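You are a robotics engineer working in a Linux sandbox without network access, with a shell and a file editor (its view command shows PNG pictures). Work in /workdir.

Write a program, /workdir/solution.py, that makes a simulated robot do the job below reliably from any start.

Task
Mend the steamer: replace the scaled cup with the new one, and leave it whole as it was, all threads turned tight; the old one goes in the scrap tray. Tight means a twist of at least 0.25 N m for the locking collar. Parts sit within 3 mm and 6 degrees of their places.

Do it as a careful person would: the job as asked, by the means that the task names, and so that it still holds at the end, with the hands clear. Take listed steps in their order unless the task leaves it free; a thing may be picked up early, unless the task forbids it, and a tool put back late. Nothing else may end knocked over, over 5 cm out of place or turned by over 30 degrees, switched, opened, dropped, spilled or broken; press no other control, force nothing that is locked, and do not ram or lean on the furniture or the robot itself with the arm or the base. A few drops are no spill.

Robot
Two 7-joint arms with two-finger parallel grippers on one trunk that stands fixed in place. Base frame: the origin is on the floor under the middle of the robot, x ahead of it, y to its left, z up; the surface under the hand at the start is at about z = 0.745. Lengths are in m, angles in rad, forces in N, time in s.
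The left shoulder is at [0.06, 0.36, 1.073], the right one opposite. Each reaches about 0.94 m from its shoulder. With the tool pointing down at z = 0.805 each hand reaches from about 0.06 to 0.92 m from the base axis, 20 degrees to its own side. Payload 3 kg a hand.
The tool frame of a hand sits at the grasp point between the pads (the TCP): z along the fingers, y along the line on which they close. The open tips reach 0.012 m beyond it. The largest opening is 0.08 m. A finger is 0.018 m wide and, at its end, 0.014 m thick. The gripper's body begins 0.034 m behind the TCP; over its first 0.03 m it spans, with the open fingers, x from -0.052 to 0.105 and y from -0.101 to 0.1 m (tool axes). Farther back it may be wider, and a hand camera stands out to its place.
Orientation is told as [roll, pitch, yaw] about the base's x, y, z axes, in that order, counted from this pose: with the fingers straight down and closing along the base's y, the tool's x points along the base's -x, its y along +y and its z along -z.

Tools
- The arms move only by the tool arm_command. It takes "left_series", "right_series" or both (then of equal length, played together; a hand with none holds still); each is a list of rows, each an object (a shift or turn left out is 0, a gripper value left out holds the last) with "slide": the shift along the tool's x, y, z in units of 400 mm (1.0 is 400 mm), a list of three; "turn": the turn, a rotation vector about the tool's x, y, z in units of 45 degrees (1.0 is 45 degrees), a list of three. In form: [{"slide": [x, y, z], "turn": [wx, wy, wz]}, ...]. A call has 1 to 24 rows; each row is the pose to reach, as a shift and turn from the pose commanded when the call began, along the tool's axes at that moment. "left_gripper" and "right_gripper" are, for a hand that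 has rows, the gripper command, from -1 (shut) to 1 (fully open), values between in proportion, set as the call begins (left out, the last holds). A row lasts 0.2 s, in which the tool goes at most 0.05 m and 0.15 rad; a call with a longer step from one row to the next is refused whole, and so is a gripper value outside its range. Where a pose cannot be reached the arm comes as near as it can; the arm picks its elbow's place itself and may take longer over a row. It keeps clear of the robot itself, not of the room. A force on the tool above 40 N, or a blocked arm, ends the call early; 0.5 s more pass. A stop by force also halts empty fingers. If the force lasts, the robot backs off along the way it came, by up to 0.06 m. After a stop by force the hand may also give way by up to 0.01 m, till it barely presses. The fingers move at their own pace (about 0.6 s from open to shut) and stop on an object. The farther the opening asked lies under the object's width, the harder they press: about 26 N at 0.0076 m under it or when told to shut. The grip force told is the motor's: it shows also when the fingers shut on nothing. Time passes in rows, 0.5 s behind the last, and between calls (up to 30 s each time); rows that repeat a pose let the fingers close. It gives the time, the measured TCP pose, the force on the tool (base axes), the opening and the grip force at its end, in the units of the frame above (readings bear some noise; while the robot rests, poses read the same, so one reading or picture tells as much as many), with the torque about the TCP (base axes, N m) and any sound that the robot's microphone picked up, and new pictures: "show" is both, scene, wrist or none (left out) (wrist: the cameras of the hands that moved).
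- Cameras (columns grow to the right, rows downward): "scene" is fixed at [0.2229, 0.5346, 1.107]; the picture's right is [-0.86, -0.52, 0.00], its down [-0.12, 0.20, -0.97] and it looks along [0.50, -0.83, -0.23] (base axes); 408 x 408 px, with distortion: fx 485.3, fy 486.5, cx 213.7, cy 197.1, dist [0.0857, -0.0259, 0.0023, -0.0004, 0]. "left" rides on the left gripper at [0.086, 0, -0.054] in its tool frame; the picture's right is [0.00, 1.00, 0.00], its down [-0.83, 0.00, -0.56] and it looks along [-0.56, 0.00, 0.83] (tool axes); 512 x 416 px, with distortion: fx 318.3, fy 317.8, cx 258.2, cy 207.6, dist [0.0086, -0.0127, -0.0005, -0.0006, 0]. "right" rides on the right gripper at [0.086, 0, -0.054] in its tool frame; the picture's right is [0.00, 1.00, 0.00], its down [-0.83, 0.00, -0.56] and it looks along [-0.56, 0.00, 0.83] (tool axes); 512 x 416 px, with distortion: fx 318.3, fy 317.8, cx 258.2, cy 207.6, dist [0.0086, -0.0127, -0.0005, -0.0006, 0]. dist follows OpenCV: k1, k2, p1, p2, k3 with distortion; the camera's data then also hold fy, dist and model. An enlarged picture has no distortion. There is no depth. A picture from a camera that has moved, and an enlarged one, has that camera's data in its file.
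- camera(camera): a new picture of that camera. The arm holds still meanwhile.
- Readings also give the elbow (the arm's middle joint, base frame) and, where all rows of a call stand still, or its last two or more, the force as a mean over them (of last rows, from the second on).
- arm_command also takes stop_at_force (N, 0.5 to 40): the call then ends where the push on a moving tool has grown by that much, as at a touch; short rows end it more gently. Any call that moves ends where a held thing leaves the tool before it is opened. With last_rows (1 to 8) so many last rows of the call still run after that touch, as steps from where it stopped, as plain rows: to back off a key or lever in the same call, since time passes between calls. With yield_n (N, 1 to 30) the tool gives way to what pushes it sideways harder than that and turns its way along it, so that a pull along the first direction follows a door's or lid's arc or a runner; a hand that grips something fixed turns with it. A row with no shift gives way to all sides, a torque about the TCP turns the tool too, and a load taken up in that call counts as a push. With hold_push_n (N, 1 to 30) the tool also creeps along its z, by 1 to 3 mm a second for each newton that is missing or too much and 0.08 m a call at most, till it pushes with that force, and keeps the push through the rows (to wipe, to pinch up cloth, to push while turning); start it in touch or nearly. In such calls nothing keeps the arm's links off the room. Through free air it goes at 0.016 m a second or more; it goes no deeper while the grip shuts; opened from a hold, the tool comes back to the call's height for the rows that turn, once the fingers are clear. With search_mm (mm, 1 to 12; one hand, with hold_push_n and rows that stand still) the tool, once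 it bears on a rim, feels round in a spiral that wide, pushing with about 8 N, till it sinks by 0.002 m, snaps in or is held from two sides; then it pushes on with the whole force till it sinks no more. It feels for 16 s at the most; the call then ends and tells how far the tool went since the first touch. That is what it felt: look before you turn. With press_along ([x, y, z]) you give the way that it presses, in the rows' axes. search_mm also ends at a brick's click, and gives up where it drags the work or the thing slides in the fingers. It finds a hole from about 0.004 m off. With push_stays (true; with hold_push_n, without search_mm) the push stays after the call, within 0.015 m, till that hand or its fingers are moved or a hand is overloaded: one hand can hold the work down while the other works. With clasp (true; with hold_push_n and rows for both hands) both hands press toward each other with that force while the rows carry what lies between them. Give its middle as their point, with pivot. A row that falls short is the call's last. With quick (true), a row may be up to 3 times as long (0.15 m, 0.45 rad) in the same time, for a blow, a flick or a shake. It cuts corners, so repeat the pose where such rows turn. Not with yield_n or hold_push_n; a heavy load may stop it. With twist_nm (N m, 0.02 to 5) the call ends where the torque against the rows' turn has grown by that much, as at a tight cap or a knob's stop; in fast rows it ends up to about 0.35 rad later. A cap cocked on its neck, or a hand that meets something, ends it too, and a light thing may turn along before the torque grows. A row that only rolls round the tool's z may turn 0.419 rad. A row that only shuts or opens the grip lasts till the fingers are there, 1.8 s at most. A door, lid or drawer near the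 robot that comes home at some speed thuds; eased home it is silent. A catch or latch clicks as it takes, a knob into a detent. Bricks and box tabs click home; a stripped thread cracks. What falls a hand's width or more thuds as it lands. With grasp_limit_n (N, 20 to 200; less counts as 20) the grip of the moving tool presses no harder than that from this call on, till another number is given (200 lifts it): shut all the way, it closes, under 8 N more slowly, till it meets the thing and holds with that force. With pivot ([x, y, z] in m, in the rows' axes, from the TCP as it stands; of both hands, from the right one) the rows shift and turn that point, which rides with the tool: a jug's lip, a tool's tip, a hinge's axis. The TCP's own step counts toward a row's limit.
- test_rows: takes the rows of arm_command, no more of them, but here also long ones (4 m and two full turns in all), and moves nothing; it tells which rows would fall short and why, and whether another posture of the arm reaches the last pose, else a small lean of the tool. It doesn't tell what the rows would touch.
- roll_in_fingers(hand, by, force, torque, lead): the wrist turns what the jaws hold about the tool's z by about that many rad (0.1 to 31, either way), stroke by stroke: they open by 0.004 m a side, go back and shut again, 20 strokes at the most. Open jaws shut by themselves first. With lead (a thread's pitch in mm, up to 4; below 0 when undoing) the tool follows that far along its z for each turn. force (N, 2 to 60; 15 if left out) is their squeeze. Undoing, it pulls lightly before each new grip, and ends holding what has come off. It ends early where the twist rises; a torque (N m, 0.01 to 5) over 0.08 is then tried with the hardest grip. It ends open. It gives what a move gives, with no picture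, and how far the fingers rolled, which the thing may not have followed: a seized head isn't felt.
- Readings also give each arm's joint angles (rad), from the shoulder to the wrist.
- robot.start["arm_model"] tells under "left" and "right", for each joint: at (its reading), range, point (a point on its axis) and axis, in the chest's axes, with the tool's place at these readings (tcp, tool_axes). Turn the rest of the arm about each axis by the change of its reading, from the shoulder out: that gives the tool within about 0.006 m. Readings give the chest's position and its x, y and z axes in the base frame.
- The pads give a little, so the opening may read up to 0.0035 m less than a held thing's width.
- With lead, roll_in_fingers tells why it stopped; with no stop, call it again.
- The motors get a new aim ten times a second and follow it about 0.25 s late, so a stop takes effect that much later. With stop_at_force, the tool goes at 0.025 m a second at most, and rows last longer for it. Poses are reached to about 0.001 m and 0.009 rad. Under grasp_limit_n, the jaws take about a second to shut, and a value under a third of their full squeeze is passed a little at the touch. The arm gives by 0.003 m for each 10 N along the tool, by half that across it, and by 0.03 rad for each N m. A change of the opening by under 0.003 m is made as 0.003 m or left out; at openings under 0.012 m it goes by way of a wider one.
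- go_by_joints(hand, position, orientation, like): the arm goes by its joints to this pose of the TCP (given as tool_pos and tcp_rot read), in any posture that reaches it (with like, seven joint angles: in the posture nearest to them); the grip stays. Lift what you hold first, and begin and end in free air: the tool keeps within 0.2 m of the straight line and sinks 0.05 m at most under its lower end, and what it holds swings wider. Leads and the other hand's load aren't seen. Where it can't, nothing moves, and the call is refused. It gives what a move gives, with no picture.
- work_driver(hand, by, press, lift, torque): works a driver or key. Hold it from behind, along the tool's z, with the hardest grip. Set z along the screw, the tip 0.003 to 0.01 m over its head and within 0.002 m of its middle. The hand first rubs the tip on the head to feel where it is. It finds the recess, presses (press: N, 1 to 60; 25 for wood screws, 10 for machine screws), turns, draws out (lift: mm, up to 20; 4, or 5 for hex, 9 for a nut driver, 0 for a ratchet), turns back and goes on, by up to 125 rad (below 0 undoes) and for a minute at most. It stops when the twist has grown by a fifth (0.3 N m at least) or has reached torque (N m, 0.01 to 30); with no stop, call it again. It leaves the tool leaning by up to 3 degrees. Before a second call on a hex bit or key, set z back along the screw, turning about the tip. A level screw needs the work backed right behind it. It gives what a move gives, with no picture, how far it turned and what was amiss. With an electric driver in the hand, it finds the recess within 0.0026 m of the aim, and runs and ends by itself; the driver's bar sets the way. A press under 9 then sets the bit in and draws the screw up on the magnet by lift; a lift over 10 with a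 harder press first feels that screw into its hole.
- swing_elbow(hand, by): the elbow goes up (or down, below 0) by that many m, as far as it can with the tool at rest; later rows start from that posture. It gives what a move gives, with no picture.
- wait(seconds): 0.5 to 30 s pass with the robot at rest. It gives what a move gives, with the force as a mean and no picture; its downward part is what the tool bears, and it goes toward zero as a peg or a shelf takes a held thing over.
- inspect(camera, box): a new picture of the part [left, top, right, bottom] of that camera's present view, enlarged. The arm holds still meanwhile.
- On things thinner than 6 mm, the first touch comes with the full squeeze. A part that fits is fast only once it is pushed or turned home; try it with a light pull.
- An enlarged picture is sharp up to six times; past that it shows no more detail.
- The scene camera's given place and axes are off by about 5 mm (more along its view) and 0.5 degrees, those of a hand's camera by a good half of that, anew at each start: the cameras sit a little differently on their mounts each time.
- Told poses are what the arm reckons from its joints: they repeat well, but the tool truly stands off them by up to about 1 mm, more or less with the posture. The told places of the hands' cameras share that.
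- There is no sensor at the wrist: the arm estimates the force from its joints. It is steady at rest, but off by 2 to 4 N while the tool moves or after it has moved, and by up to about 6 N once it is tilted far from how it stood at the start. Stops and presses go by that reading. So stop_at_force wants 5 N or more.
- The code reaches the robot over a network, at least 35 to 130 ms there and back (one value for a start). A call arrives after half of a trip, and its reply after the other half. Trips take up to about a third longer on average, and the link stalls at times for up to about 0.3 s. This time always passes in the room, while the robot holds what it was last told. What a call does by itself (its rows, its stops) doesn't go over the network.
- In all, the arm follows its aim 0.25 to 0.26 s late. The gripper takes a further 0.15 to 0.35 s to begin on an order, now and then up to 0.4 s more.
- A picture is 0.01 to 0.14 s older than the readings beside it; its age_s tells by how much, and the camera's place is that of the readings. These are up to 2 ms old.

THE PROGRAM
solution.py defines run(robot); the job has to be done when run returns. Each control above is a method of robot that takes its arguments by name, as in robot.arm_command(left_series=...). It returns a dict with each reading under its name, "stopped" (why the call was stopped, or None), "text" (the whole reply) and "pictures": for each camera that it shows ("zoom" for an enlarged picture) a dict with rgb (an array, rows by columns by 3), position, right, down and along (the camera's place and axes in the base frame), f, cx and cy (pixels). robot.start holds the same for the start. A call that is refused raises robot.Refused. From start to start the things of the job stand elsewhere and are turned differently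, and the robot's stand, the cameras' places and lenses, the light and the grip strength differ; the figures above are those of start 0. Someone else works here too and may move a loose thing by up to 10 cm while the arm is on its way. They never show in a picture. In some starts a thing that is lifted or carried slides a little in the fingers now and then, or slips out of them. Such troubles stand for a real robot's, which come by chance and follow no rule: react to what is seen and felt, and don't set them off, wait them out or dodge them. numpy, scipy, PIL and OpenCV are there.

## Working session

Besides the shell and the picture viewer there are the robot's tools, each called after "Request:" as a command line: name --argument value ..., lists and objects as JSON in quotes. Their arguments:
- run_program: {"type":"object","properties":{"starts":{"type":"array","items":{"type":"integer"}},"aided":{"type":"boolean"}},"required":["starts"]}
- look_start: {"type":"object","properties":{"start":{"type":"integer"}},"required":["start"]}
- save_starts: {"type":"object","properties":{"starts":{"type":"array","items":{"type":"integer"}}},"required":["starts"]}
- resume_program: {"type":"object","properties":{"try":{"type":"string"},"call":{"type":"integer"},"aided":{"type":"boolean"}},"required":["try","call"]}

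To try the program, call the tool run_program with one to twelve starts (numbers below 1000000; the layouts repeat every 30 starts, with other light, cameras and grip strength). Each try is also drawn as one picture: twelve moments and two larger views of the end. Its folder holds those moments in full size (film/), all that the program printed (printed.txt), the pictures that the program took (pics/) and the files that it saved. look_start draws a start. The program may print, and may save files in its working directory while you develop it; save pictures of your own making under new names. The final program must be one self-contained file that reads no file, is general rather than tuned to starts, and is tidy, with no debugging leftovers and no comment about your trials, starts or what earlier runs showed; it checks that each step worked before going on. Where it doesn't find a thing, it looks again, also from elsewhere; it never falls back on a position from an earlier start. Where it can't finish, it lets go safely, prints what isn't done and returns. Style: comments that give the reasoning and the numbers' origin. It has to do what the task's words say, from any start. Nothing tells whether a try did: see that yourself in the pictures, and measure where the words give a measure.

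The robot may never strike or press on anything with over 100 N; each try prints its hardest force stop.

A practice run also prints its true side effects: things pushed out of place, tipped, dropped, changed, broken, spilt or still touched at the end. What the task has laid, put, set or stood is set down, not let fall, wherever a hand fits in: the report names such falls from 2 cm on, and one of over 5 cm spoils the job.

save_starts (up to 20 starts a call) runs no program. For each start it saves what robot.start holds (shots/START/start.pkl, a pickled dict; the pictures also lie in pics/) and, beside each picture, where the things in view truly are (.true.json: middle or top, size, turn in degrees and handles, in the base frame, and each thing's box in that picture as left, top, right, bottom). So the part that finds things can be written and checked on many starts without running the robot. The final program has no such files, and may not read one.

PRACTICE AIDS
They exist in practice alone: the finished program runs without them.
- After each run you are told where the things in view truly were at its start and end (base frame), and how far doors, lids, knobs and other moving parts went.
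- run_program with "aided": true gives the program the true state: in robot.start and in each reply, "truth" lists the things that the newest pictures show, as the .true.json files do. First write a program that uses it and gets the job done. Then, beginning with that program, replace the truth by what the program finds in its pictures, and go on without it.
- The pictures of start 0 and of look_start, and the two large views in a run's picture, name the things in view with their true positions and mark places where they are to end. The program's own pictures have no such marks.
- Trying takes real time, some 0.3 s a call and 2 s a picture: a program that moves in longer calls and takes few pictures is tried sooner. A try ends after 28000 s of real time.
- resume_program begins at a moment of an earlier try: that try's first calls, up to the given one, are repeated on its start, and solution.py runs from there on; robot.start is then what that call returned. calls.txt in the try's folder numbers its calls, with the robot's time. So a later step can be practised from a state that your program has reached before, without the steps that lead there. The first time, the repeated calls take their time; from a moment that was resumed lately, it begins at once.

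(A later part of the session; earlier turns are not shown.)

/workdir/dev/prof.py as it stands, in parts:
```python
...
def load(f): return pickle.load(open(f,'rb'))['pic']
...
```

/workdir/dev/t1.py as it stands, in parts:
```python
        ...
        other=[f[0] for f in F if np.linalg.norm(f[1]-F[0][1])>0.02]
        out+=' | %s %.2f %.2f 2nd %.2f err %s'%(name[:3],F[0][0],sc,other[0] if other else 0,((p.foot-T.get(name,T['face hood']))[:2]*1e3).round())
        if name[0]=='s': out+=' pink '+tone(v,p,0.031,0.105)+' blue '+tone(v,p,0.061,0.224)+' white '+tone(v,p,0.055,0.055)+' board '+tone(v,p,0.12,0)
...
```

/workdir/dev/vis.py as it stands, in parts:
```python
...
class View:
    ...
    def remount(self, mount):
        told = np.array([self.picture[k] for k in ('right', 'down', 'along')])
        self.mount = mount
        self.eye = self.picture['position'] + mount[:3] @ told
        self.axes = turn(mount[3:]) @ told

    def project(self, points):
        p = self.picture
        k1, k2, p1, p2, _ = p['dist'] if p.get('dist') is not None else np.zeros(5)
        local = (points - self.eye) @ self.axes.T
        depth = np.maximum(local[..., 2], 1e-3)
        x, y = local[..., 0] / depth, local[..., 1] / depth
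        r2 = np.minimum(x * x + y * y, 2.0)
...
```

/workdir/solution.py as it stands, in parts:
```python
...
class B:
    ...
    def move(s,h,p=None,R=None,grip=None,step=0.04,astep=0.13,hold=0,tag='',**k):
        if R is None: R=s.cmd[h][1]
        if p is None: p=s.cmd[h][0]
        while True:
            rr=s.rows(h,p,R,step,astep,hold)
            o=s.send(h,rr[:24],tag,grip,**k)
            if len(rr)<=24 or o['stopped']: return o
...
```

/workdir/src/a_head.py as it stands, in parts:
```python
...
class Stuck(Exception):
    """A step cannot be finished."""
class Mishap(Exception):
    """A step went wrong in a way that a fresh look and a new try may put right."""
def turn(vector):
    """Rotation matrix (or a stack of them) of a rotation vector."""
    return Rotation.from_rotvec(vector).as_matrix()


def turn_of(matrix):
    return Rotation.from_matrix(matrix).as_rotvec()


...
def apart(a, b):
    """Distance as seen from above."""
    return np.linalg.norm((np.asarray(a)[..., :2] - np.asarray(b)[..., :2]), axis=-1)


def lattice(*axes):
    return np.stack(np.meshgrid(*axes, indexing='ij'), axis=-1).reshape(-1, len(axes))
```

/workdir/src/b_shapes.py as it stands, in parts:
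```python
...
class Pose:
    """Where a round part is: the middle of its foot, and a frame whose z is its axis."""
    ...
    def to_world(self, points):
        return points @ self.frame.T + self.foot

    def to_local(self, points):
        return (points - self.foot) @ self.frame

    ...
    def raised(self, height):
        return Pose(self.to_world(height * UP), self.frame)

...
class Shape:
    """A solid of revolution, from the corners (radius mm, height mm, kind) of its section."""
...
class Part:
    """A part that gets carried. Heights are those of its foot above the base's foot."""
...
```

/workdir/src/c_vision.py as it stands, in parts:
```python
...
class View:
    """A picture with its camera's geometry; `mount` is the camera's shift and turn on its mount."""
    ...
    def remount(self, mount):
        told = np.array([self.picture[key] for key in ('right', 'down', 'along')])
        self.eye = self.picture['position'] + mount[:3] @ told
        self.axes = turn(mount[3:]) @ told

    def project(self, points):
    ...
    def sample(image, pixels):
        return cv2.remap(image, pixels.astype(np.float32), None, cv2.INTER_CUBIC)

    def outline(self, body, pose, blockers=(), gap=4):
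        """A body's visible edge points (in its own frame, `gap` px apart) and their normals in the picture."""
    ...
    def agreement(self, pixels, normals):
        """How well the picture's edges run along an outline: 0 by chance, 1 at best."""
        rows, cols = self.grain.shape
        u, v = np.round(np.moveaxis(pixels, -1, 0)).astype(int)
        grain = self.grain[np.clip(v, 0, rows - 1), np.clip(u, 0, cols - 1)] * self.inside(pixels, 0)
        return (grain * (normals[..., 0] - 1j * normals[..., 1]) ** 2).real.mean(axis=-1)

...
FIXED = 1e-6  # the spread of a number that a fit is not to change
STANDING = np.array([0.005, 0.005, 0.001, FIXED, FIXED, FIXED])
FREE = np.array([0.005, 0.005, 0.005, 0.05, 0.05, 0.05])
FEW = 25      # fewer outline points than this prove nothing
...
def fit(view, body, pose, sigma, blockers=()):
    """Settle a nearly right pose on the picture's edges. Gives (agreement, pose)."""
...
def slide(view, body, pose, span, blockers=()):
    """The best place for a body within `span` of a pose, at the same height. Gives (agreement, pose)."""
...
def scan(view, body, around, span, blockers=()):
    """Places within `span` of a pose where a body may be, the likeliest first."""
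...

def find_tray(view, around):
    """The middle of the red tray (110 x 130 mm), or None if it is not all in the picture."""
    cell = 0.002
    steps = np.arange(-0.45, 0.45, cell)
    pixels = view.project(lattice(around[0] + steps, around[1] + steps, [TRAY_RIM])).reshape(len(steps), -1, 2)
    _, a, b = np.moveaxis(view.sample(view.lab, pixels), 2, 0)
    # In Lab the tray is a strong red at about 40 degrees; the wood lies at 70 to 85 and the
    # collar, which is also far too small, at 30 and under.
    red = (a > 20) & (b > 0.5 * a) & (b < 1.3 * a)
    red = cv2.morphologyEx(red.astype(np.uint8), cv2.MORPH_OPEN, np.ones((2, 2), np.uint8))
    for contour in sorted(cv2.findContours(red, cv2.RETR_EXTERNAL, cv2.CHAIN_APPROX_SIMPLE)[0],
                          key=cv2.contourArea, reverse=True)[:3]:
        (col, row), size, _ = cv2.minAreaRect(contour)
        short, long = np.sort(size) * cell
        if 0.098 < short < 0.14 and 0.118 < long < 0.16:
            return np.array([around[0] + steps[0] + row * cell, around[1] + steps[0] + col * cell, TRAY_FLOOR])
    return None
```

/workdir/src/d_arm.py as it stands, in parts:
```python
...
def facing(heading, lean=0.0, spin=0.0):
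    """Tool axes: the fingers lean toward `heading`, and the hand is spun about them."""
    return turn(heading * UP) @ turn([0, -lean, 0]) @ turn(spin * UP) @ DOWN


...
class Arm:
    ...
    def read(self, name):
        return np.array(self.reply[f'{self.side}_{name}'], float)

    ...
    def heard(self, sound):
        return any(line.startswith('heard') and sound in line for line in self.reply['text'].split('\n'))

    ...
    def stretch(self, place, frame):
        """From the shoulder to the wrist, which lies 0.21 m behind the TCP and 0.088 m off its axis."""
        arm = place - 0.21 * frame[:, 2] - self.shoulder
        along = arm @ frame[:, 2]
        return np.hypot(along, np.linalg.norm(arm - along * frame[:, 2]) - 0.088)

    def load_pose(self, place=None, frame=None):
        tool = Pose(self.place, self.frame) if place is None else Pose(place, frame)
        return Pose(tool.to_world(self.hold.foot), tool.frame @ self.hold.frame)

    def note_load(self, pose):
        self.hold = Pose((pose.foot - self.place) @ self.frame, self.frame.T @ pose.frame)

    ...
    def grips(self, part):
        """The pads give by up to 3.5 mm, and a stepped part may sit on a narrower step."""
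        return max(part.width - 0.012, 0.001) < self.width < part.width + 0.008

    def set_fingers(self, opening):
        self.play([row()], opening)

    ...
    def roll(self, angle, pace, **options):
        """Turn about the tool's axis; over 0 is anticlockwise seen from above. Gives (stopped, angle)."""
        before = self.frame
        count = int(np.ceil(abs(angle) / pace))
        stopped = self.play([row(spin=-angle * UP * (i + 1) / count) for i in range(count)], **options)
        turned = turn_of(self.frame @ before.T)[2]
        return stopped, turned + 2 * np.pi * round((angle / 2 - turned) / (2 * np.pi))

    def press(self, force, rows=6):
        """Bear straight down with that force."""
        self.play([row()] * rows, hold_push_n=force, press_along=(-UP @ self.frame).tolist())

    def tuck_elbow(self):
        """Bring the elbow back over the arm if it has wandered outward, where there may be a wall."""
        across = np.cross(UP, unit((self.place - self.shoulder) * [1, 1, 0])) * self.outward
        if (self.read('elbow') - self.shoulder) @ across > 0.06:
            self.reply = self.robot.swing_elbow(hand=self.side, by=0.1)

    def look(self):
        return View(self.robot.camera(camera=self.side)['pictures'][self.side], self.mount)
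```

```bash
cd /workdir/src; python3 - <<'EOF'
s=open('c_vision.py').read()
i=s.index('def find_tray')
s=s[:i]+'''def find_held(view, body, pose, tool):
    """The pose of a held part that was at `pose` and may have slid. Gives (agreement, pose).

    The pads fix it across the fingers, so it can only have moved in their plane: it is sought
    there in a picture a third the size, whose edges are wide enough for steps of 1.5 mm.
    """
    coarse = view.shrunk(3)
    points, normals = coarse.outline(body, pose, gap=2)
    if len(points) < FEW:
        return 0.0, pose
    steps = np.arange(-8, 9) * 0.0015
    shifts = lattice(steps, [0.0], steps) @ tool.frame.T
    best = -1.0, pose
    for angle in np.arange(-14, 15) * 0.025:
        swing = turn(angle * tool.frame[:, 1])
        swung = Pose(tool.foot + swing @ (pose.foot - tool.foot), swing @ pose.frame)
        scores = coarse.agreement(coarse.project(swung.to_world(points) + shifts[:, None]), normals)
        if scores.max() > best[0]:
            best = scores.max(), Pose(swung.foot + shifts[scores.argmax()], swung.frame)
    starts = pose, fit(coarse, body, best[1], FREE)[1]
    return max((fit(view, body, start, FREE) for start in starts), key=lambda hit: hit[0])


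CELL = 0.0025
MAP_X, MAP_Y = np.arange(0.25, 1.05, CELL), np.arange(-0.75, 0.75, CELL)


def colour_map(view, height):
    """Strength and hue (degrees) of the Lab colour over the table, as it lies at that height."""
    pixels = view.project(lattice(MAP_X, MAP_Y, [height])).reshape(len(MAP_X), len(MAP_Y), 2)
    _, a, b = np.moveaxis(view.sample(view.lab, pixels), 2, 0)
    return np.hypot(a, b), np.degrees(np.arctan2(b, a))


def find_tray(view):
    """The middle of the floor of the red tray (110 x 130 mm), or None if it is not all seen."""
    # The tray's hue is about 40 degrees; the wood's is over 65, and the pink collar is too small.
    strength, hue = colour_map(view, TRAY_RIM)
    red = ((strength > 22) & (hue > 25) & (hue < 56)).astype(np.uint8)
    red = cv2.morphologyEx(red, cv2.MORPH_OPEN, np.ones((2, 2), np.uint8))
    for contour in cv2.findContours(red, cv2.RETR_EXTERNAL, cv2.CHAIN_APPROX_SIMPLE)[0]:
        (col, line), size, _ = cv2.minAreaRect(contour)
        short, long = np.sort(size) * CELL
        if 0.098 < short < 0.14 and 0.118 < long < 0.16:
            return np.array([MAP_X[0] + line * CELL, MAP_Y[0] + col * CELL, TRAY_FLOOR])
    return None


def bare_spots(views):
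    """Places with 55 mm of bare wood all round: the widest foot has a radius of 38 mm."""
    maps = [colour_map(view, TABLE) for view in views]
    wood = np.any([(strength > 20) & (hue > 60) & (hue < 100) for strength, hue in maps], axis=0)
    room = cv2.distanceTransform(np.pad(wood, 1).astype(np.uint8), cv2.DIST_L2, 5)[1:-1, 1:-1] * CELL
    return lattice(MAP_X[::4], MAP_Y[::4], [TABLE])[room[::4, ::4].ravel() > 0.055]


'''
s=s.replace('''        self.eye = self.picture['position'] + mount[:3] @ told
        self.axes = turn(mount[3:]) @ told
''','''        self.mount = mount
        self.eye = self.picture['position'] + mount[:3] @ told
        self.axes = turn(mount[3:]) @ told

    def shrunk(self, factor):
        p = self.picture
        rgb = cv2.resize(p['rgb'], None, fx=1 / factor, fy=1 / factor, interpolation=cv2.INTER_AREA)
        return View(dict(p, rgb=rgb, f=p['f'] / factor, fy=p['fy'] / factor, cx=(p['cx'] + 0.5) / factor - 0.5,
                         cy=(p['cy'] + 0.5) / factor - 0.5), self.mount)
''')
open('c_vision.py','w').write(s)
EOF
cat > e_job.py <<'EOF'
# ------------------------------------------------------------------------------------ the job

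TRAY = Shape((0, 0, NONE), (80, 0, NONE), (80, 18, NONE), (0, 18, NONE))  # as a thing to keep clear of
SURE = 0.5        # agreement: true matches from close by reach 0.65 and more, chance ones 0.35
TOUCH = 6         # N: the force reading wanders by up to 4 N while the tool moves
PITCH = 0.003     # of the collar's thread
THREAD = 4 * np.pi
STROKE = 3.8      # rad: well inside the 5.7 that the last joint has
HOLD_DOWN = 24    # N: the base is loose and turns at 0.2 N m; pressed so, it stands 1 N m
TIGHT = 0.55      # N m: the 0.25 asked for, and twice the 0.15 by which the reading may be off


class Job:
    """Knows where everything is, and does the steps."""

    def __init__(self, robot):
        self.left, self.right = self.arms = Arm(robot, 'left'), Arm(robot, 'right')
        self.old_cup = Part('scaled cup', CUP, seat=0.045, entry=0.085, grip_height=0.054, width=0.052)
        self.new_cup = Part('new cup', CUP, seat=0.045, entry=0.085, grip_height=0.054, width=0.052)
        self.basket = Part('herb basket', BASKET, seat=0.083, entry=0.099, grip_height=0.030, width=0.051)
        self.collar = Part('locking collar', COLLAR, seat=0.075, entry=0.087, grip_height=0.059, width=0.055)
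        # The hood is wider than the hand opens, so it is pinched by its wall, under the rim.
        self.hood = Part('face hood', HOOD, seat=0.136, entry=0.148, grip_height=0.072, width=0.003,
                         grip_radius=0.052)
        self.parts = self.old_cup, self.new_cup, self.basket, self.collar, self.hood
        self.stack = {part: part.seat for part in self.parts if part is not self.new_cup}  # on the base
        self.base = self.tray = self.spots = None

    # What is where

    def steamer(self):
        return [(BASE, 0.0)] + [(part.shape, height) for part, height in self.stack.items()]

    def things(self, but=None):
        """Everything known to stand on the table, as (shape, pose)."""
        things = [(part.shape, part.pose) for part in self.parts if part.pose and part is not but]
        if self.base and but is not self.base:
            things += [(shape, self.base.raised(height)) for shape, height in self.steamer()]
        if self.tray is not None:
            things.append((TRAY, Pose(self.tray)))
        return things

    def gap(self, points, place, frame, but=None):
        """The room between the hand at that pose and the things."""
        points = Pose(place, frame).to_world(points)
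        return min([shape.distance(pose.to_local(points)).min()
                    for shape, pose in self.things(but) if apart(place, pose.foot) < 0.3], default=1.0)

    # Getting about

    def travel(self, arm, place, frame):
        """Up, across and down, no higher than it takes to pass everything by 25 mm."""
        if np.linalg.norm(turn_of(frame @ arm.frame.T)) > 2.2:
            # The short way round might run into the last joint's stop, so untwist first.
            self.travel(arm, (arm.place + place) / 2, facing(arm.heading(place)))
        points, start, first = arm.points(), arm.place, arm.frame
        spin = turn_of(frame @ first.T)
        room = min(0.025, self.gap(points, start, first) - 0.003, self.gap(points, place, frame) - 0.003)
        count = int(np.linalg.norm(place - start) / 0.02 + np.linalg.norm(spin) / 0.15) + 2
        for height in np.arange(min(start[2], place[2]), 1.2, 0.005):
            a, b = np.r_[start[:2], max(start[2], height)], np.r_[place[:2], max(place[2], height)]
            if all(self.gap(points, a + share * (b - a), turn(share * spin) @ first) > room
                   for share in np.linspace(0, 1, count)):
                break
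        pace = 0.03 if arm.load else 0.045
        if a[2] > start[2]:
            arm.go(a, first, pace, within=0.01)
        if b[2] > place[2]:
            arm.go(b, frame, pace, within=0.01)
        arm.go(place, frame, pace)
        arm.tuck_elbow()

    def rest(self, arm):
        """High on its own side, out of the other arm's way."""
        place = arm.shoulder + [0.28, 0.02 * arm.outward, 0.07]
        if np.linalg.norm(arm.place - place) > 0.02:
            self.travel(arm, place, facing(0.0))

    def use(self, arm):
        self.rest(self.right if arm is self.left else self.left)
        if not arm.calibrated:
            self.calibrate(arm)
        return arm

    def handiest(self, *points):
        """The arm that has least to stretch for these places."""
        return min(self.arms, key=lambda arm: max(apart(arm.shoulder, point) for point in points))

    def choose(self, arm, options, but=None):
        """Of (cost, [poses]) the poses that are in easy reach, leave the hand room, and cost least."""
        points = arm.points()

        def price(option):
            cost, poses = option
            stretches = [arm.stretch(*pose) for pose in poses]
            cost += 200 * max(0, max(stretches) - EASY_REACH) + 30 * max(0, NEAR_REACH - min(stretches))
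            return cost + 150 * max(0, 0.02 - self.gap(points, *poses[0], but))

        return min(options, key=price)[1]

    # Looking

    def look_at(self, arm, body, pose, distance=0.17, lean=0.0, spin=0.0):
        """A picture of a body from above its top, the hand leaning as far as its reach demands."""
        top = max(height + shape.height for shape, height in body)
        aim = pose.foot + 0.45 * top * UP
        for lean in np.arange(lean, 0.8, 0.05):
            frame = facing(arm.heading(aim), lean, spin)
            sight = frame @ [-np.sin(0.5), 0, np.cos(0.5)]  # a little above the picture's middle, clear of the fingers
            lowest = ((arm.points() - CAMERA) @ frame[2]).min()
            away = max(distance, (0.55 * top + 0.015 - lowest) / -sight[2])
            place = aim - away * sight - frame @ CAMERA
            if arm.stretch(place, frame) < EASY_REACH:
                break
        self.travel(arm, place, frame)
        return arm.look()

    def overviews(self, arm, around):
        """Wide pictures of the table round a place, each from somewhere else."""
        for shift in ((-0.25, 0.0), (-0.15, -0.15), (-0.3, 0.15), (-0.4, -0.05)):
            place = np.array([max(around[0] + shift[0], 0.3), around[1] + shift[1] * arm.outward, 1.12])
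            place[1] = arm.outward * np.clip(place[1] * arm.outward, -0.12, 0.4)
            self.travel(arm, place, facing(np.arctan2(around[1] - place[1], 0.5)))
            yield arm.look()

    def blockers(self, arm, but):
        held = [(arm.load.shape, arm.load_pose())] if arm.load else []
        return held + [(shape, pose) for shape, pose in self.things(but) if shape is not TRAY]

    def guesses(self, views, body, around, span, blockers):
        """The likeliest places of a body in wide pictures that are not taken by something else."""
        for view in views:
            taken = [pose.foot for _, pose in blockers]
            for score, pose in scan(view, body, around, span, blockers):
                if score < 0.4 or len(taken) > len(blockers) + 1:
                    break
                if all(apart(pose.foot, foot) > 0.04 for foot in taken):
                    taken.append(pose.foot)
                    yield pose

    def close_look(self, arm, body, guess, levels, but):
        """The exact pose of a standing body if it is within 20 mm of the guess, or None."""
        view = self.look_at(arm, body, guess, distance=0.16 + body[0][0].radius)
        blockers = self.blockers(arm, but)
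        starts = [slide(view, body, Pose([*guess.foot[:2], level]), 0.02, blockers)[1] for level in levels]
        score, pose = max((fit(view, body, start, STANDING, blockers) for start in starts), key=lambda hit: hit[0])
        return pose if score > SURE else None

    def seek(self, arm, body, last, levels, but):
        """Look where a body was last; if it is gone, look round for it."""
        pose = self.close_look(arm, body, last, levels, but)
        if pose is None:
            for guess in self.guesses(self.overviews(arm, last.foot), body, last, 0.28, self.blockers(arm, but)):
                pose = self.close_look(arm, body, guess, levels, but)
                if pose:
                    break
        return pose

    def see_steamer(self, arm):
        pose = self.seek(arm, self.steamer(), self.base, (BOARD, TABLE), self.base)
        if pose is None:
            raise Stuck('the steamer is not to be found as it should be')
        self.base = pose

    def see_part(self, arm, part):
        pose = self.seek(arm, [(part.shape, 0.0)], part.pose, (BOARD, TABLE), part)
        if pose is None:
            raise Stuck(f'the {part.name} is not to be found')
        part.pose = pose

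    def see_tray(self, arm, around):
        for view in self.overviews(arm, around):
            tray = find_tray(view)
            if tray is not None:
                self.tray = tray
                return
        raise Stuck('the scrap tray is not to be found')

    def see_load(self, arm, view):
        score, pose = find_held(view, [(arm.load.shape, 0.0)], arm.load_pose(), Pose(arm.place, arm.frame))
        if score < 0.4:
            raise Mishap(f'the {arm.load.name} is not seen in the fingers')
        arm.note_load(pose)

    def survey(self):
        """Find the steamer, the new cup, the tray and room to put things down."""
        middle = Pose([0.72, 0.0, BOARD])  # of what the two hands reach together
        views = []
        for ahead, aside in ((0.40, 0.2), (0.52, 0.16), (0.33, 0.33)):
            for arm in sorted(self.arms, key=lambda arm: abs(arm.place[1])):
                self.travel(arm, np.array([ahead, aside * arm.outward, 1.15]), facing(-aside * arm.outward))
            views += [arm.look() for arm in self.arms]
            score, self.base = max((hit for view in views for hit in scan(view, self.steamer(), middle, 0.32)[:1]),
                                   key=lambda hit: hit[0])
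            if score < SURE:
                self.base = None
                continue
            hits = [hit for view in views for hit in scan(view, [(CUP, 0.0)], self.base, 0.4, self.things())]
            score, cup = max((hit for hit in hits if apart(hit[1].foot, self.base.foot) > 0.085), key=lambda hit: hit[0])
            trays = [tray for tray in map(find_tray, views) if tray is not None]
            if score > SURE and trays:
                self.new_cup.pose, self.tray, self.spots = cup, trays[-1], bare_spots(views)
                return
        raise Stuck('the steamer, the new cup and the tray are not all to be found')

    def calibrate(self, arm):
        """Measure how the camera sits on the hand, from views of the steamer with the hand turned."""
        self.see_steamer(arm)
        views, poses, body = [], [], self.steamer()
        for distance, lean, spin in ((0.22, 0, 1.3), (0.22, 0, 0), (0.22, 0, -1.3), (0.33, 0.5, 0), (0.36, 0, 0)):
            views.append(self.look_at(arm, body, self.base, distance, lean, spin))
            start = slide(views[-1], body, self.base, 0.02)[1]
            score, pose = fit(views[-1], body, start, np.array([0.008] * 3 + [FIXED] * 3))
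            if score < SURE:
                raise Mishap('the steamer has been moved')
            poses.append(pose)
        score, mount, pose = calibrate(views, body, poses, arm.mount)
        if score < SURE:
            raise Mishap('the views of the steamer do not agree')
        arm.mount, arm.calibrated, self.base = mount, True, pose

    # Taking and putting

    def grip_pose(self, part, foot, heading, lean):
        if part is self.hood:
            outward = np.array([np.cos(heading), np.sin(heading), 0.0])
            return foot + part.grip_height * UP - part.grip_radius * outward, facing(heading, HOOD_SLOPE, np.pi / 2)
        # A leaning finger reaches deeper with its corner; only 14 mm of a cup stand out of the base.
        corner = 0.012 * (np.cos(lean) - 1) + 0.009 * np.sin(lean)
        return foot + (part.grip_height + corner) * UP, facing(heading, lean)

    def grasp(self, arm, part, pose, goal):
        """Close the fingers on a standing part, leaning so that the same grip also reaches the goal."""
        options = [(4 * lean + abs(offset), [self.grip_pose(part, pose.foot, arm.heading(pose.foot) + offset, lean),
                                            self.grip_pose(part, pose.foot + 0.06 * UP, arm.heading(pose.foot) + offset, lean),
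                                            self.grip_pose(part, goal, arm.heading(goal), lean)])
                   for lean in np.arange(0, 0.65, 0.08) for offset in np.arange(-1.6, 1.7, 0.2)]
        place, frame = self.choose(arm, options, but=self.base if part in self.stack else part)[0]
        self.approach(arm, part, place, frame)
        self.shut_on(arm, part)
        self.take_up(arm, part, pose)

    def approach(self, arm, part, place, frame):
        above = place - (part.shape.height - part.grip_height + 0.028) * frame[:, 2]
        self.travel(arm, above, frame)
        arm.set_fingers(0.03 if part is self.hood else 0.072)
        arm.go(above, frame, within=0.0005)
        if arm.move(place, frame, 0.005, stop_at_force=TOUCH) and np.linalg.norm(arm.place - place) > 0.002:
            raise Mishap(f'the fingers met something on their way to the {part.name}')

    def shut_on(self, arm, part):
        arm.set_fingers(0.0)
        if not arm.grips(part):
            raise Mishap(f'the fingers missed the {part.name}')

    def take_up(self, arm, part, pose):
        """From now on the part rides with the hand; its x axis marks the way that the hand faces."""
        ahead = arm.frame[:, 2] if part is self.hood else -arm.frame[:, 0]
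        arm.load, part.pose = part, None
        arm.note_load(Pose(pose.foot, turn(np.arctan2(ahead[1], ahead[0]) * UP)))
        self.stack.pop(part, None)

    def carrying(self, arm, foot, heading):
        """The tool's pose at which its load stands upright at that place."""
        frame = turn(heading * UP) @ arm.hold.frame.T
        return foot - frame @ arm.hold.foot, frame

    def lower(self, arm, height):
        """Lower the load till it is borne; gives how far above that height its foot has stopped."""
        for force in (TOUCH, TOUCH + 2):
            drop = arm.load_pose().foot[2] - height + 0.004
            arm.move(arm.place - drop * UP, pace=0.004, stop_at_force=force)
            short = arm.load_pose().foot[2] - height
            if short < 0.002:
                break
        return short

    def let_go(self, arm):
        part, arm.load = arm.load, None
        arm.set_fingers(0.03 if part is self.hood else 0.072)
        arm.go(arm.place - (part.shape.height - part.grip_height + 0.03) * arm.frame[:, 2], pace=0.015)

    def set_down(self, arm, foot):
        part = arm.load
        options = [(abs(offset), [self.carrying(arm, foot + 0.025 * UP, arm.heading(foot) + offset)])
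                   for offset in np.arange(-1.6, 1.7, 0.2)]
        self.travel(arm, *self.choose(arm, options)[0])
        self.see_load(arm, arm.look())
        ahead = arm.load_pose().frame[:, 0]
        arm.go(*self.carrying(arm, foot + 0.02 * UP, np.arctan2(ahead[1], ahead[0])))
        if self.lower(arm, foot[2]) > 0.004:
            raise Mishap(f'something is in the way where the {part.name} was to stand')
        part.pose = Pose([*arm.load_pose().foot[:2], foot[2]])
        self.let_go(arm)

    def free_spot(self, arm, part):
        """Bare table near the steamer, with room for the hand between it and everything else."""
        spots = self.spots[apart(self.spots, self.base.foot) < 0.48]
        reach = apart(spots, arm.shoulder)
        cost = apart(spots, self.base.foot) + 5 * np.maximum(0, abs(reach - 0.59) - 0.16)
        cost += 5 * np.maximum(0, -0.18 - spots[:, 1] * arm.outward)  # the other arm rests there
        for shape, pose in self.things():
            cost += 4 * np.maximum(0, 0.14 + shape.radius + part.shape.radius - apart(spots, pose.foot))
        return spots[cost.argmin()]

    def top(self):
        return max(height + shape.height for shape, height in self.steamer())

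    def lift_off(self, arm):
        """Draw the load straight up off the steamer, and see that it came alone."""
        rise = self.base.foot[2] + self.top() + 0.012 - arm.load_pose().foot[2]
        arm.go(arm.place + rise * UP, pace=0.008)
        view = arm.look()
        self.see_load(arm, view)
        blockers = self.blockers(arm, self.base)
        score, pose = fit(view, self.steamer(), slide(view, self.steamer(), self.base, 0.01, blockers)[1], STANDING, blockers)
        if score < SURE:
            raise Stuck(f'the {arm.load.name} has not come off alone')
        self.base = pose

    def fetch(self, arm, part, goal):
        """Get a part into the hand, from wherever it is."""
        if arm.load:
            return
        if part not in self.stack:
            self.see_part(arm, part)
            self.grasp(arm, part, part.pose, goal)
            arm.go(arm.place + 0.03 * UP, pace=0.01)
            return
        self.see_steamer(arm)
        if part is self.collar:
            self.unscrew(arm)
        else:
            self.grasp(arm, part, self.base.raised(self.stack[part]), goal)
        if part is self.hood:
            self.unplug(arm)
        self.lift_off(arm)

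    def line_up(self, arm):
        """Bring the load over the steamer, measuring both in one picture."""
        for _ in range(3):
            heading = arm.heading(self.base.foot)
            place, frame = self.carrying(arm, self.base.foot + (self.top() + 0.018) * UP, heading)
            if arm.load is not self.hood:
                place -= 0.1 * frame[:, 2] * [1, 1, 0]  # a leaning camera sees the base only from farther back
            self.travel(arm, place, frame)
            view = arm.look()
            self.see_load(arm, view)
            body, blockers = self.steamer(), self.blockers(arm, self.base)
            score, pose = fit(view, body, slide(view, body, self.base, 0.012, blockers)[1], STANDING, blockers)
            if score > SURE:
                self.base = pose
                self.travel(arm, *self.carrying(arm, pose.foot + (self.top() + 0.01) * UP, heading))
                return heading
            self.see_steamer(arm)
        raise Mishap('the steamer is not seen past the load')

    def put_on(self, arm, rest, slack=0.002):
        """Lower the load onto the steamer till its foot is at `rest`, and let go."""
        part = arm.load
        heading = self.line_up(arm)
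        above = self.carrying(arm, self.base.foot + (part.entry + 0.004) * UP, heading)
        arm.move(*above, 0.004, stop_at_force=TOUCH)
        arm.go(*above, within=0.0003)
        short = self.lower(arm, self.base.foot[2] + rest)
        if short > slack:
            raise Mishap(f'the {part.name} has caught {short * 1000:.0f} mm short of its place')
        self.stack[part] = rest
        self.let_go(arm)

    # The hood's push fit

    def unplug(self, arm):
        pass

    def press_hood(self, arm):
        """Push the hood home with the open fingers in its funnel, which keeps the push in the middle."""
        inside = self.base.foot + (self.hood.seat + 0.079) * UP
        options = [(lean, [(inside + 0.035 * UP, facing(arm.heading(inside), lean))]) for lean in np.arange(0, 0.26, 0.05)]
        self.travel(arm, *self.choose(arm, options)[0])
        arm.set_fingers(0.07)
        arm.move(inside - 0.006 * UP, pace=0.005, stop_at_force=TOUCH)
        for force in (24, 32):
            arm.press(force, rows=10)
            if arm.heard('snap'):
                break
        snapped = arm.heard('snap')
        arm.press(1)
        arm.go(inside + 0.035 * UP, pace=0.01)
        if not snapped:
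            raise Mishap('the hood has not snapped on')

    # The collar's thread

    def grip_collar(self, arm, spin, first):
        place = self.base.foot + (self.stack[self.collar] + self.collar.grip_height) * UP
        frame = facing(arm.heading(place), 0.0, spin)
        if first:
            self.approach(arm, self.collar, place, frame)
        else:
            arm.set_fingers(0.072)
            arm.roll(np.sign(spin) * STROKE * 0.98, 0.4)
            arm.go(place, frame, within=0.0005)
        self.shut_on(arm, self.collar)

    def unscrew(self, arm):
        for stroke in range(4):  # 15 rad, for a thread of 12.6
            self.grip_collar(arm, -STROKE / 2, stroke == 0)
            angle = STROKE
            if stroke == 0:
                arm.press(HOLD_DOWN)
                angle -= arm.roll(0.6, 0.05, hold_push_n=HOLD_DOWN)[1]
                arm.press(2)
            if arm.roll(angle, 0.3, hold_push_n=2)[0]:
                raise Mishap('the collar does not turn')
            self.stack[self.collar] = min(self.stack[self.collar] + STROKE * PITCH / (2 * np.pi),
                                          self.collar.seat + THREAD * PITCH / (2 * np.pi))
        self.take_up(arm, self.collar, self.base.raised(self.stack[self.collar]))

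    def screw_down(self, arm):
        self.see_steamer(arm)
        for stroke in range(6):
            self.grip_collar(arm, STROKE / 2, stroke == 0)
            if stroke < 3:  # 11.4 rad of the thread's 12.6 can go quickly
                stopped, _ = arm.roll(-STROKE, 0.25, hold_push_n=8, twist_nm=0.5)
                self.stack[self.collar] = max(self.stack[self.collar] - STROKE * PITCH / (2 * np.pi), self.collar.seat)
                arm.press(1)
                continue
            arm.press(HOLD_DOWN)
            if self.tighten(arm):
                arm.press(1)
                self.stack[self.collar] = self.collar.seat
                arm.load = self.collar
                self.let_go(arm)
                return
            arm.press(1)
        raise Stuck('the collar does not come tight')

    def tighten(self, arm):
        arm.roll(-0.2, 0.05, hold_push_n=HOLD_DOWN)
        idle = arm.read('torque')[2]
        for _ in range(2):
            if arm.roll(-1.6, 0.07, hold_push_n=HOLD_DOWN, twist_nm=0.3)[0]:
                break
        else:
            return False
        for _ in range(20):
            arm.roll(-0.02, 0.01, hold_push_n=HOLD_DOWN)
            if arm.read('torque')[2] - idle > TIGHT:
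                return True
        return False

    # The steps

    def take_off(self, part):
        arm = self.use(self.handiest(self.base.foot))
        spot = self.free_spot(arm, part)
        self.fetch(arm, part, spot)
        self.set_down(arm, spot)

    def scrap(self, part):
        arm = self.use(self.handiest(self.base.foot, self.tray))
        self.fetch(arm, part, self.tray + 0.05 * UP)
        self.see_tray(arm, self.tray)
        self.set_down(arm, self.tray)

    def put_in(self, part):
        arm = self.use(self.handiest(self.base.foot, part.pose.foot))
        self.fetch(arm, part, self.base.foot + (self.top() + 0.018) * UP)
        if part is self.collar:
            self.put_on(arm, part.seat + THREAD * PITCH / (2 * np.pi))
        else:
            self.put_on(arm, part.seat, 0.004 if part is self.hood else 0.002)

    def steps(self):
        yield 'find the things', self.survey
        for part in self.hood, self.collar, self.basket:
            yield f'take off the {part.name}', lambda: self.take_off(part)
        yield 'scrap the scaled cup', lambda: self.scrap(self.old_cup)
        for part in self.new_cup, self.basket, self.collar:
            yield f'put on the {part.name}', lambda: self.put_in(part)
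        yield 'tighten the collar', lambda: self.screw_down(self.use(self.handiest(self.base.foot)))
        yield 'put on the face hood', lambda: self.put_in(self.hood)
        yield 'press the hood home', lambda: self.press_hood(self.use(self.handiest(self.base.foot)))
        yield 'clear the hands', lambda: [self.rest(arm) for arm in self.arms]


def run(robot):
    job = Job(robot)
    for name, step in job.steps():
        print(name)
        try:
            step()
        except (Mishap, Stuck) as trouble:
            print('Not done:', name, '-', trouble)
            return
EOF
cat > ../dev/trace.py <<'EOF'

# ---- development tracing (not part of the final program)
import sys as _sys, time as _time, pickle as _pickle
def _f(v,n=4): return '['+' '.join(f'%.{n}f'%x for x in v)+']'
class _Proxy:
    def __init__(s,r): s.r=r; s.start=r.start; s.Refused=r.Refused; s.n=0; s.truth={}
    def __getattr__(s,name):
        def call(**k):
            o=getattr(s.r,name)(**k); s.n+=1
            fr=_sys._getframe(1); names=[]
            while fr and len(names)<5:
                if fr.f_code.co_name not in('play','move','<lambda>','<listcomp>','look'): names.append(fr.f_code.co_name)
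                fr=fr.f_back
            h=k.get('camera') or k.get('hand') or ('left' if 'left_series' in k else 'right')
            if name in('camera','inspect'):
                s.truth={t['name']:t for t in o.get('truth') or [] if 'centre' in t}
                print(f'#{s.n} pic {h}','<'.join(names[:3]),' '.join(f"{n.split()[-1] if 'cup' not in n else n[:3]}={_f(t['centre'],3)}{t['tilt'] or ''}y{t['yaw']:.0f}" for n,t in s.truth.items() if n not in('leaflet','grey work board','vent lid')))
            else:
                L=[l for l in o['text'].split('\n') if not l.startswith(('left_','right_','chest','t:','truth','pictures')) and 'joints allow' not in l and 'stops so far' not in l]
                L=' | '.join(L).replace("; the commanded pose now lies on the row's line, as far along as the tool got",'').replace('the force on the tool changed by as much as was asked','force')
                print(f'#{s.n} {o["t"]} {h[0]}','<'.join(names[:3]),_f(o[h+'_tool_pos']),_f(o[h+'_tcp_rot'],2),'F',_f(o[h+'_force'],0),'Tz %.2f'%o[h+'_torque'][2],'w',o[h+'_grip_width'],'el %.2f'%o[h+'_elbow'][1],L[:300])
            return o
        return call
def _wrap(name,show):
    f=globals()[name]
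    def g(*a,**k):
        r=f(*a,**k)
        if _sys._getframe(1).f_code.co_name!='find_held' and _sys._getframe(2).f_code.co_name!='find_held' and _sys._getframe(3).f_code.co_name!='find_held': print('      ',name,show(r,a))
        return r
    globals()[name]=g
_wrap('fit',lambda r,a:'%.2f %s'%(r[0],_f(r[1].foot)))
_wrap('find_held',lambda r,a:'%.2f %s tilt %.1f  shift %s'%(r[0],_f(r[1].foot),np.degrees(r[1].tilt),_f((r[1].foot-a[2].foot)@a[3].frame*1e3,1)))
_wrap('calibrate',lambda r,a:'%.2f %s %s'%(r[0],_f(r[1]*1e3,1),_f(r[2].foot)))
_wrap('find_tray',lambda r,a:r)
_run=run
def run(robot):
    _run(_Proxy(robot))
EOF
cat > ../dev/build.sh <<'EOF'
#!/bin/bash
cd /workdir; cat src/[a-e]_*.py "$@" > solution.py; python3 -m pyflakes solution.py 2>/dev/null; python3 -c "import ast;ast.parse(open('solution.py').read())"
EOF
chmod +x ../dev/build.sh; ../dev/build.sh dev/trace.py; cd /workdir; python3 - <<'EOF'
import pickle,solution as s,numpy as np
for n in range(30):
    st=pickle.load(open(f'shots/{n}/start.pkl','rb')); V=[s.View(st['pictures'][c],np.zeros(6)) for c in('left','right')]
    import io,contextlib
    with contextlib.redirect_stdout(io.StringIO()): t=s.find_tray(V[1])
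    print(n,None if t is None else t[:2].round(3),len(s.bare_spots(V)),end='; ')
EOF
```

```text
Traceback (most recent call last):
  File "<stdin>", line 5, in <module>
  File "/workdir/solution.py", line 1076, in g
    if _sys._getframe(1).f_code.co_name!='find_held' and _sys._getframe(2).f_code.co_name!='find_held' and _sys._getframe(3).f_code.co_name!='find_held': print('      ',name,show(r,a))
                                                         ~~~~~~~~~~~~~~^^^
ValueError: call stack is not deep enough
```

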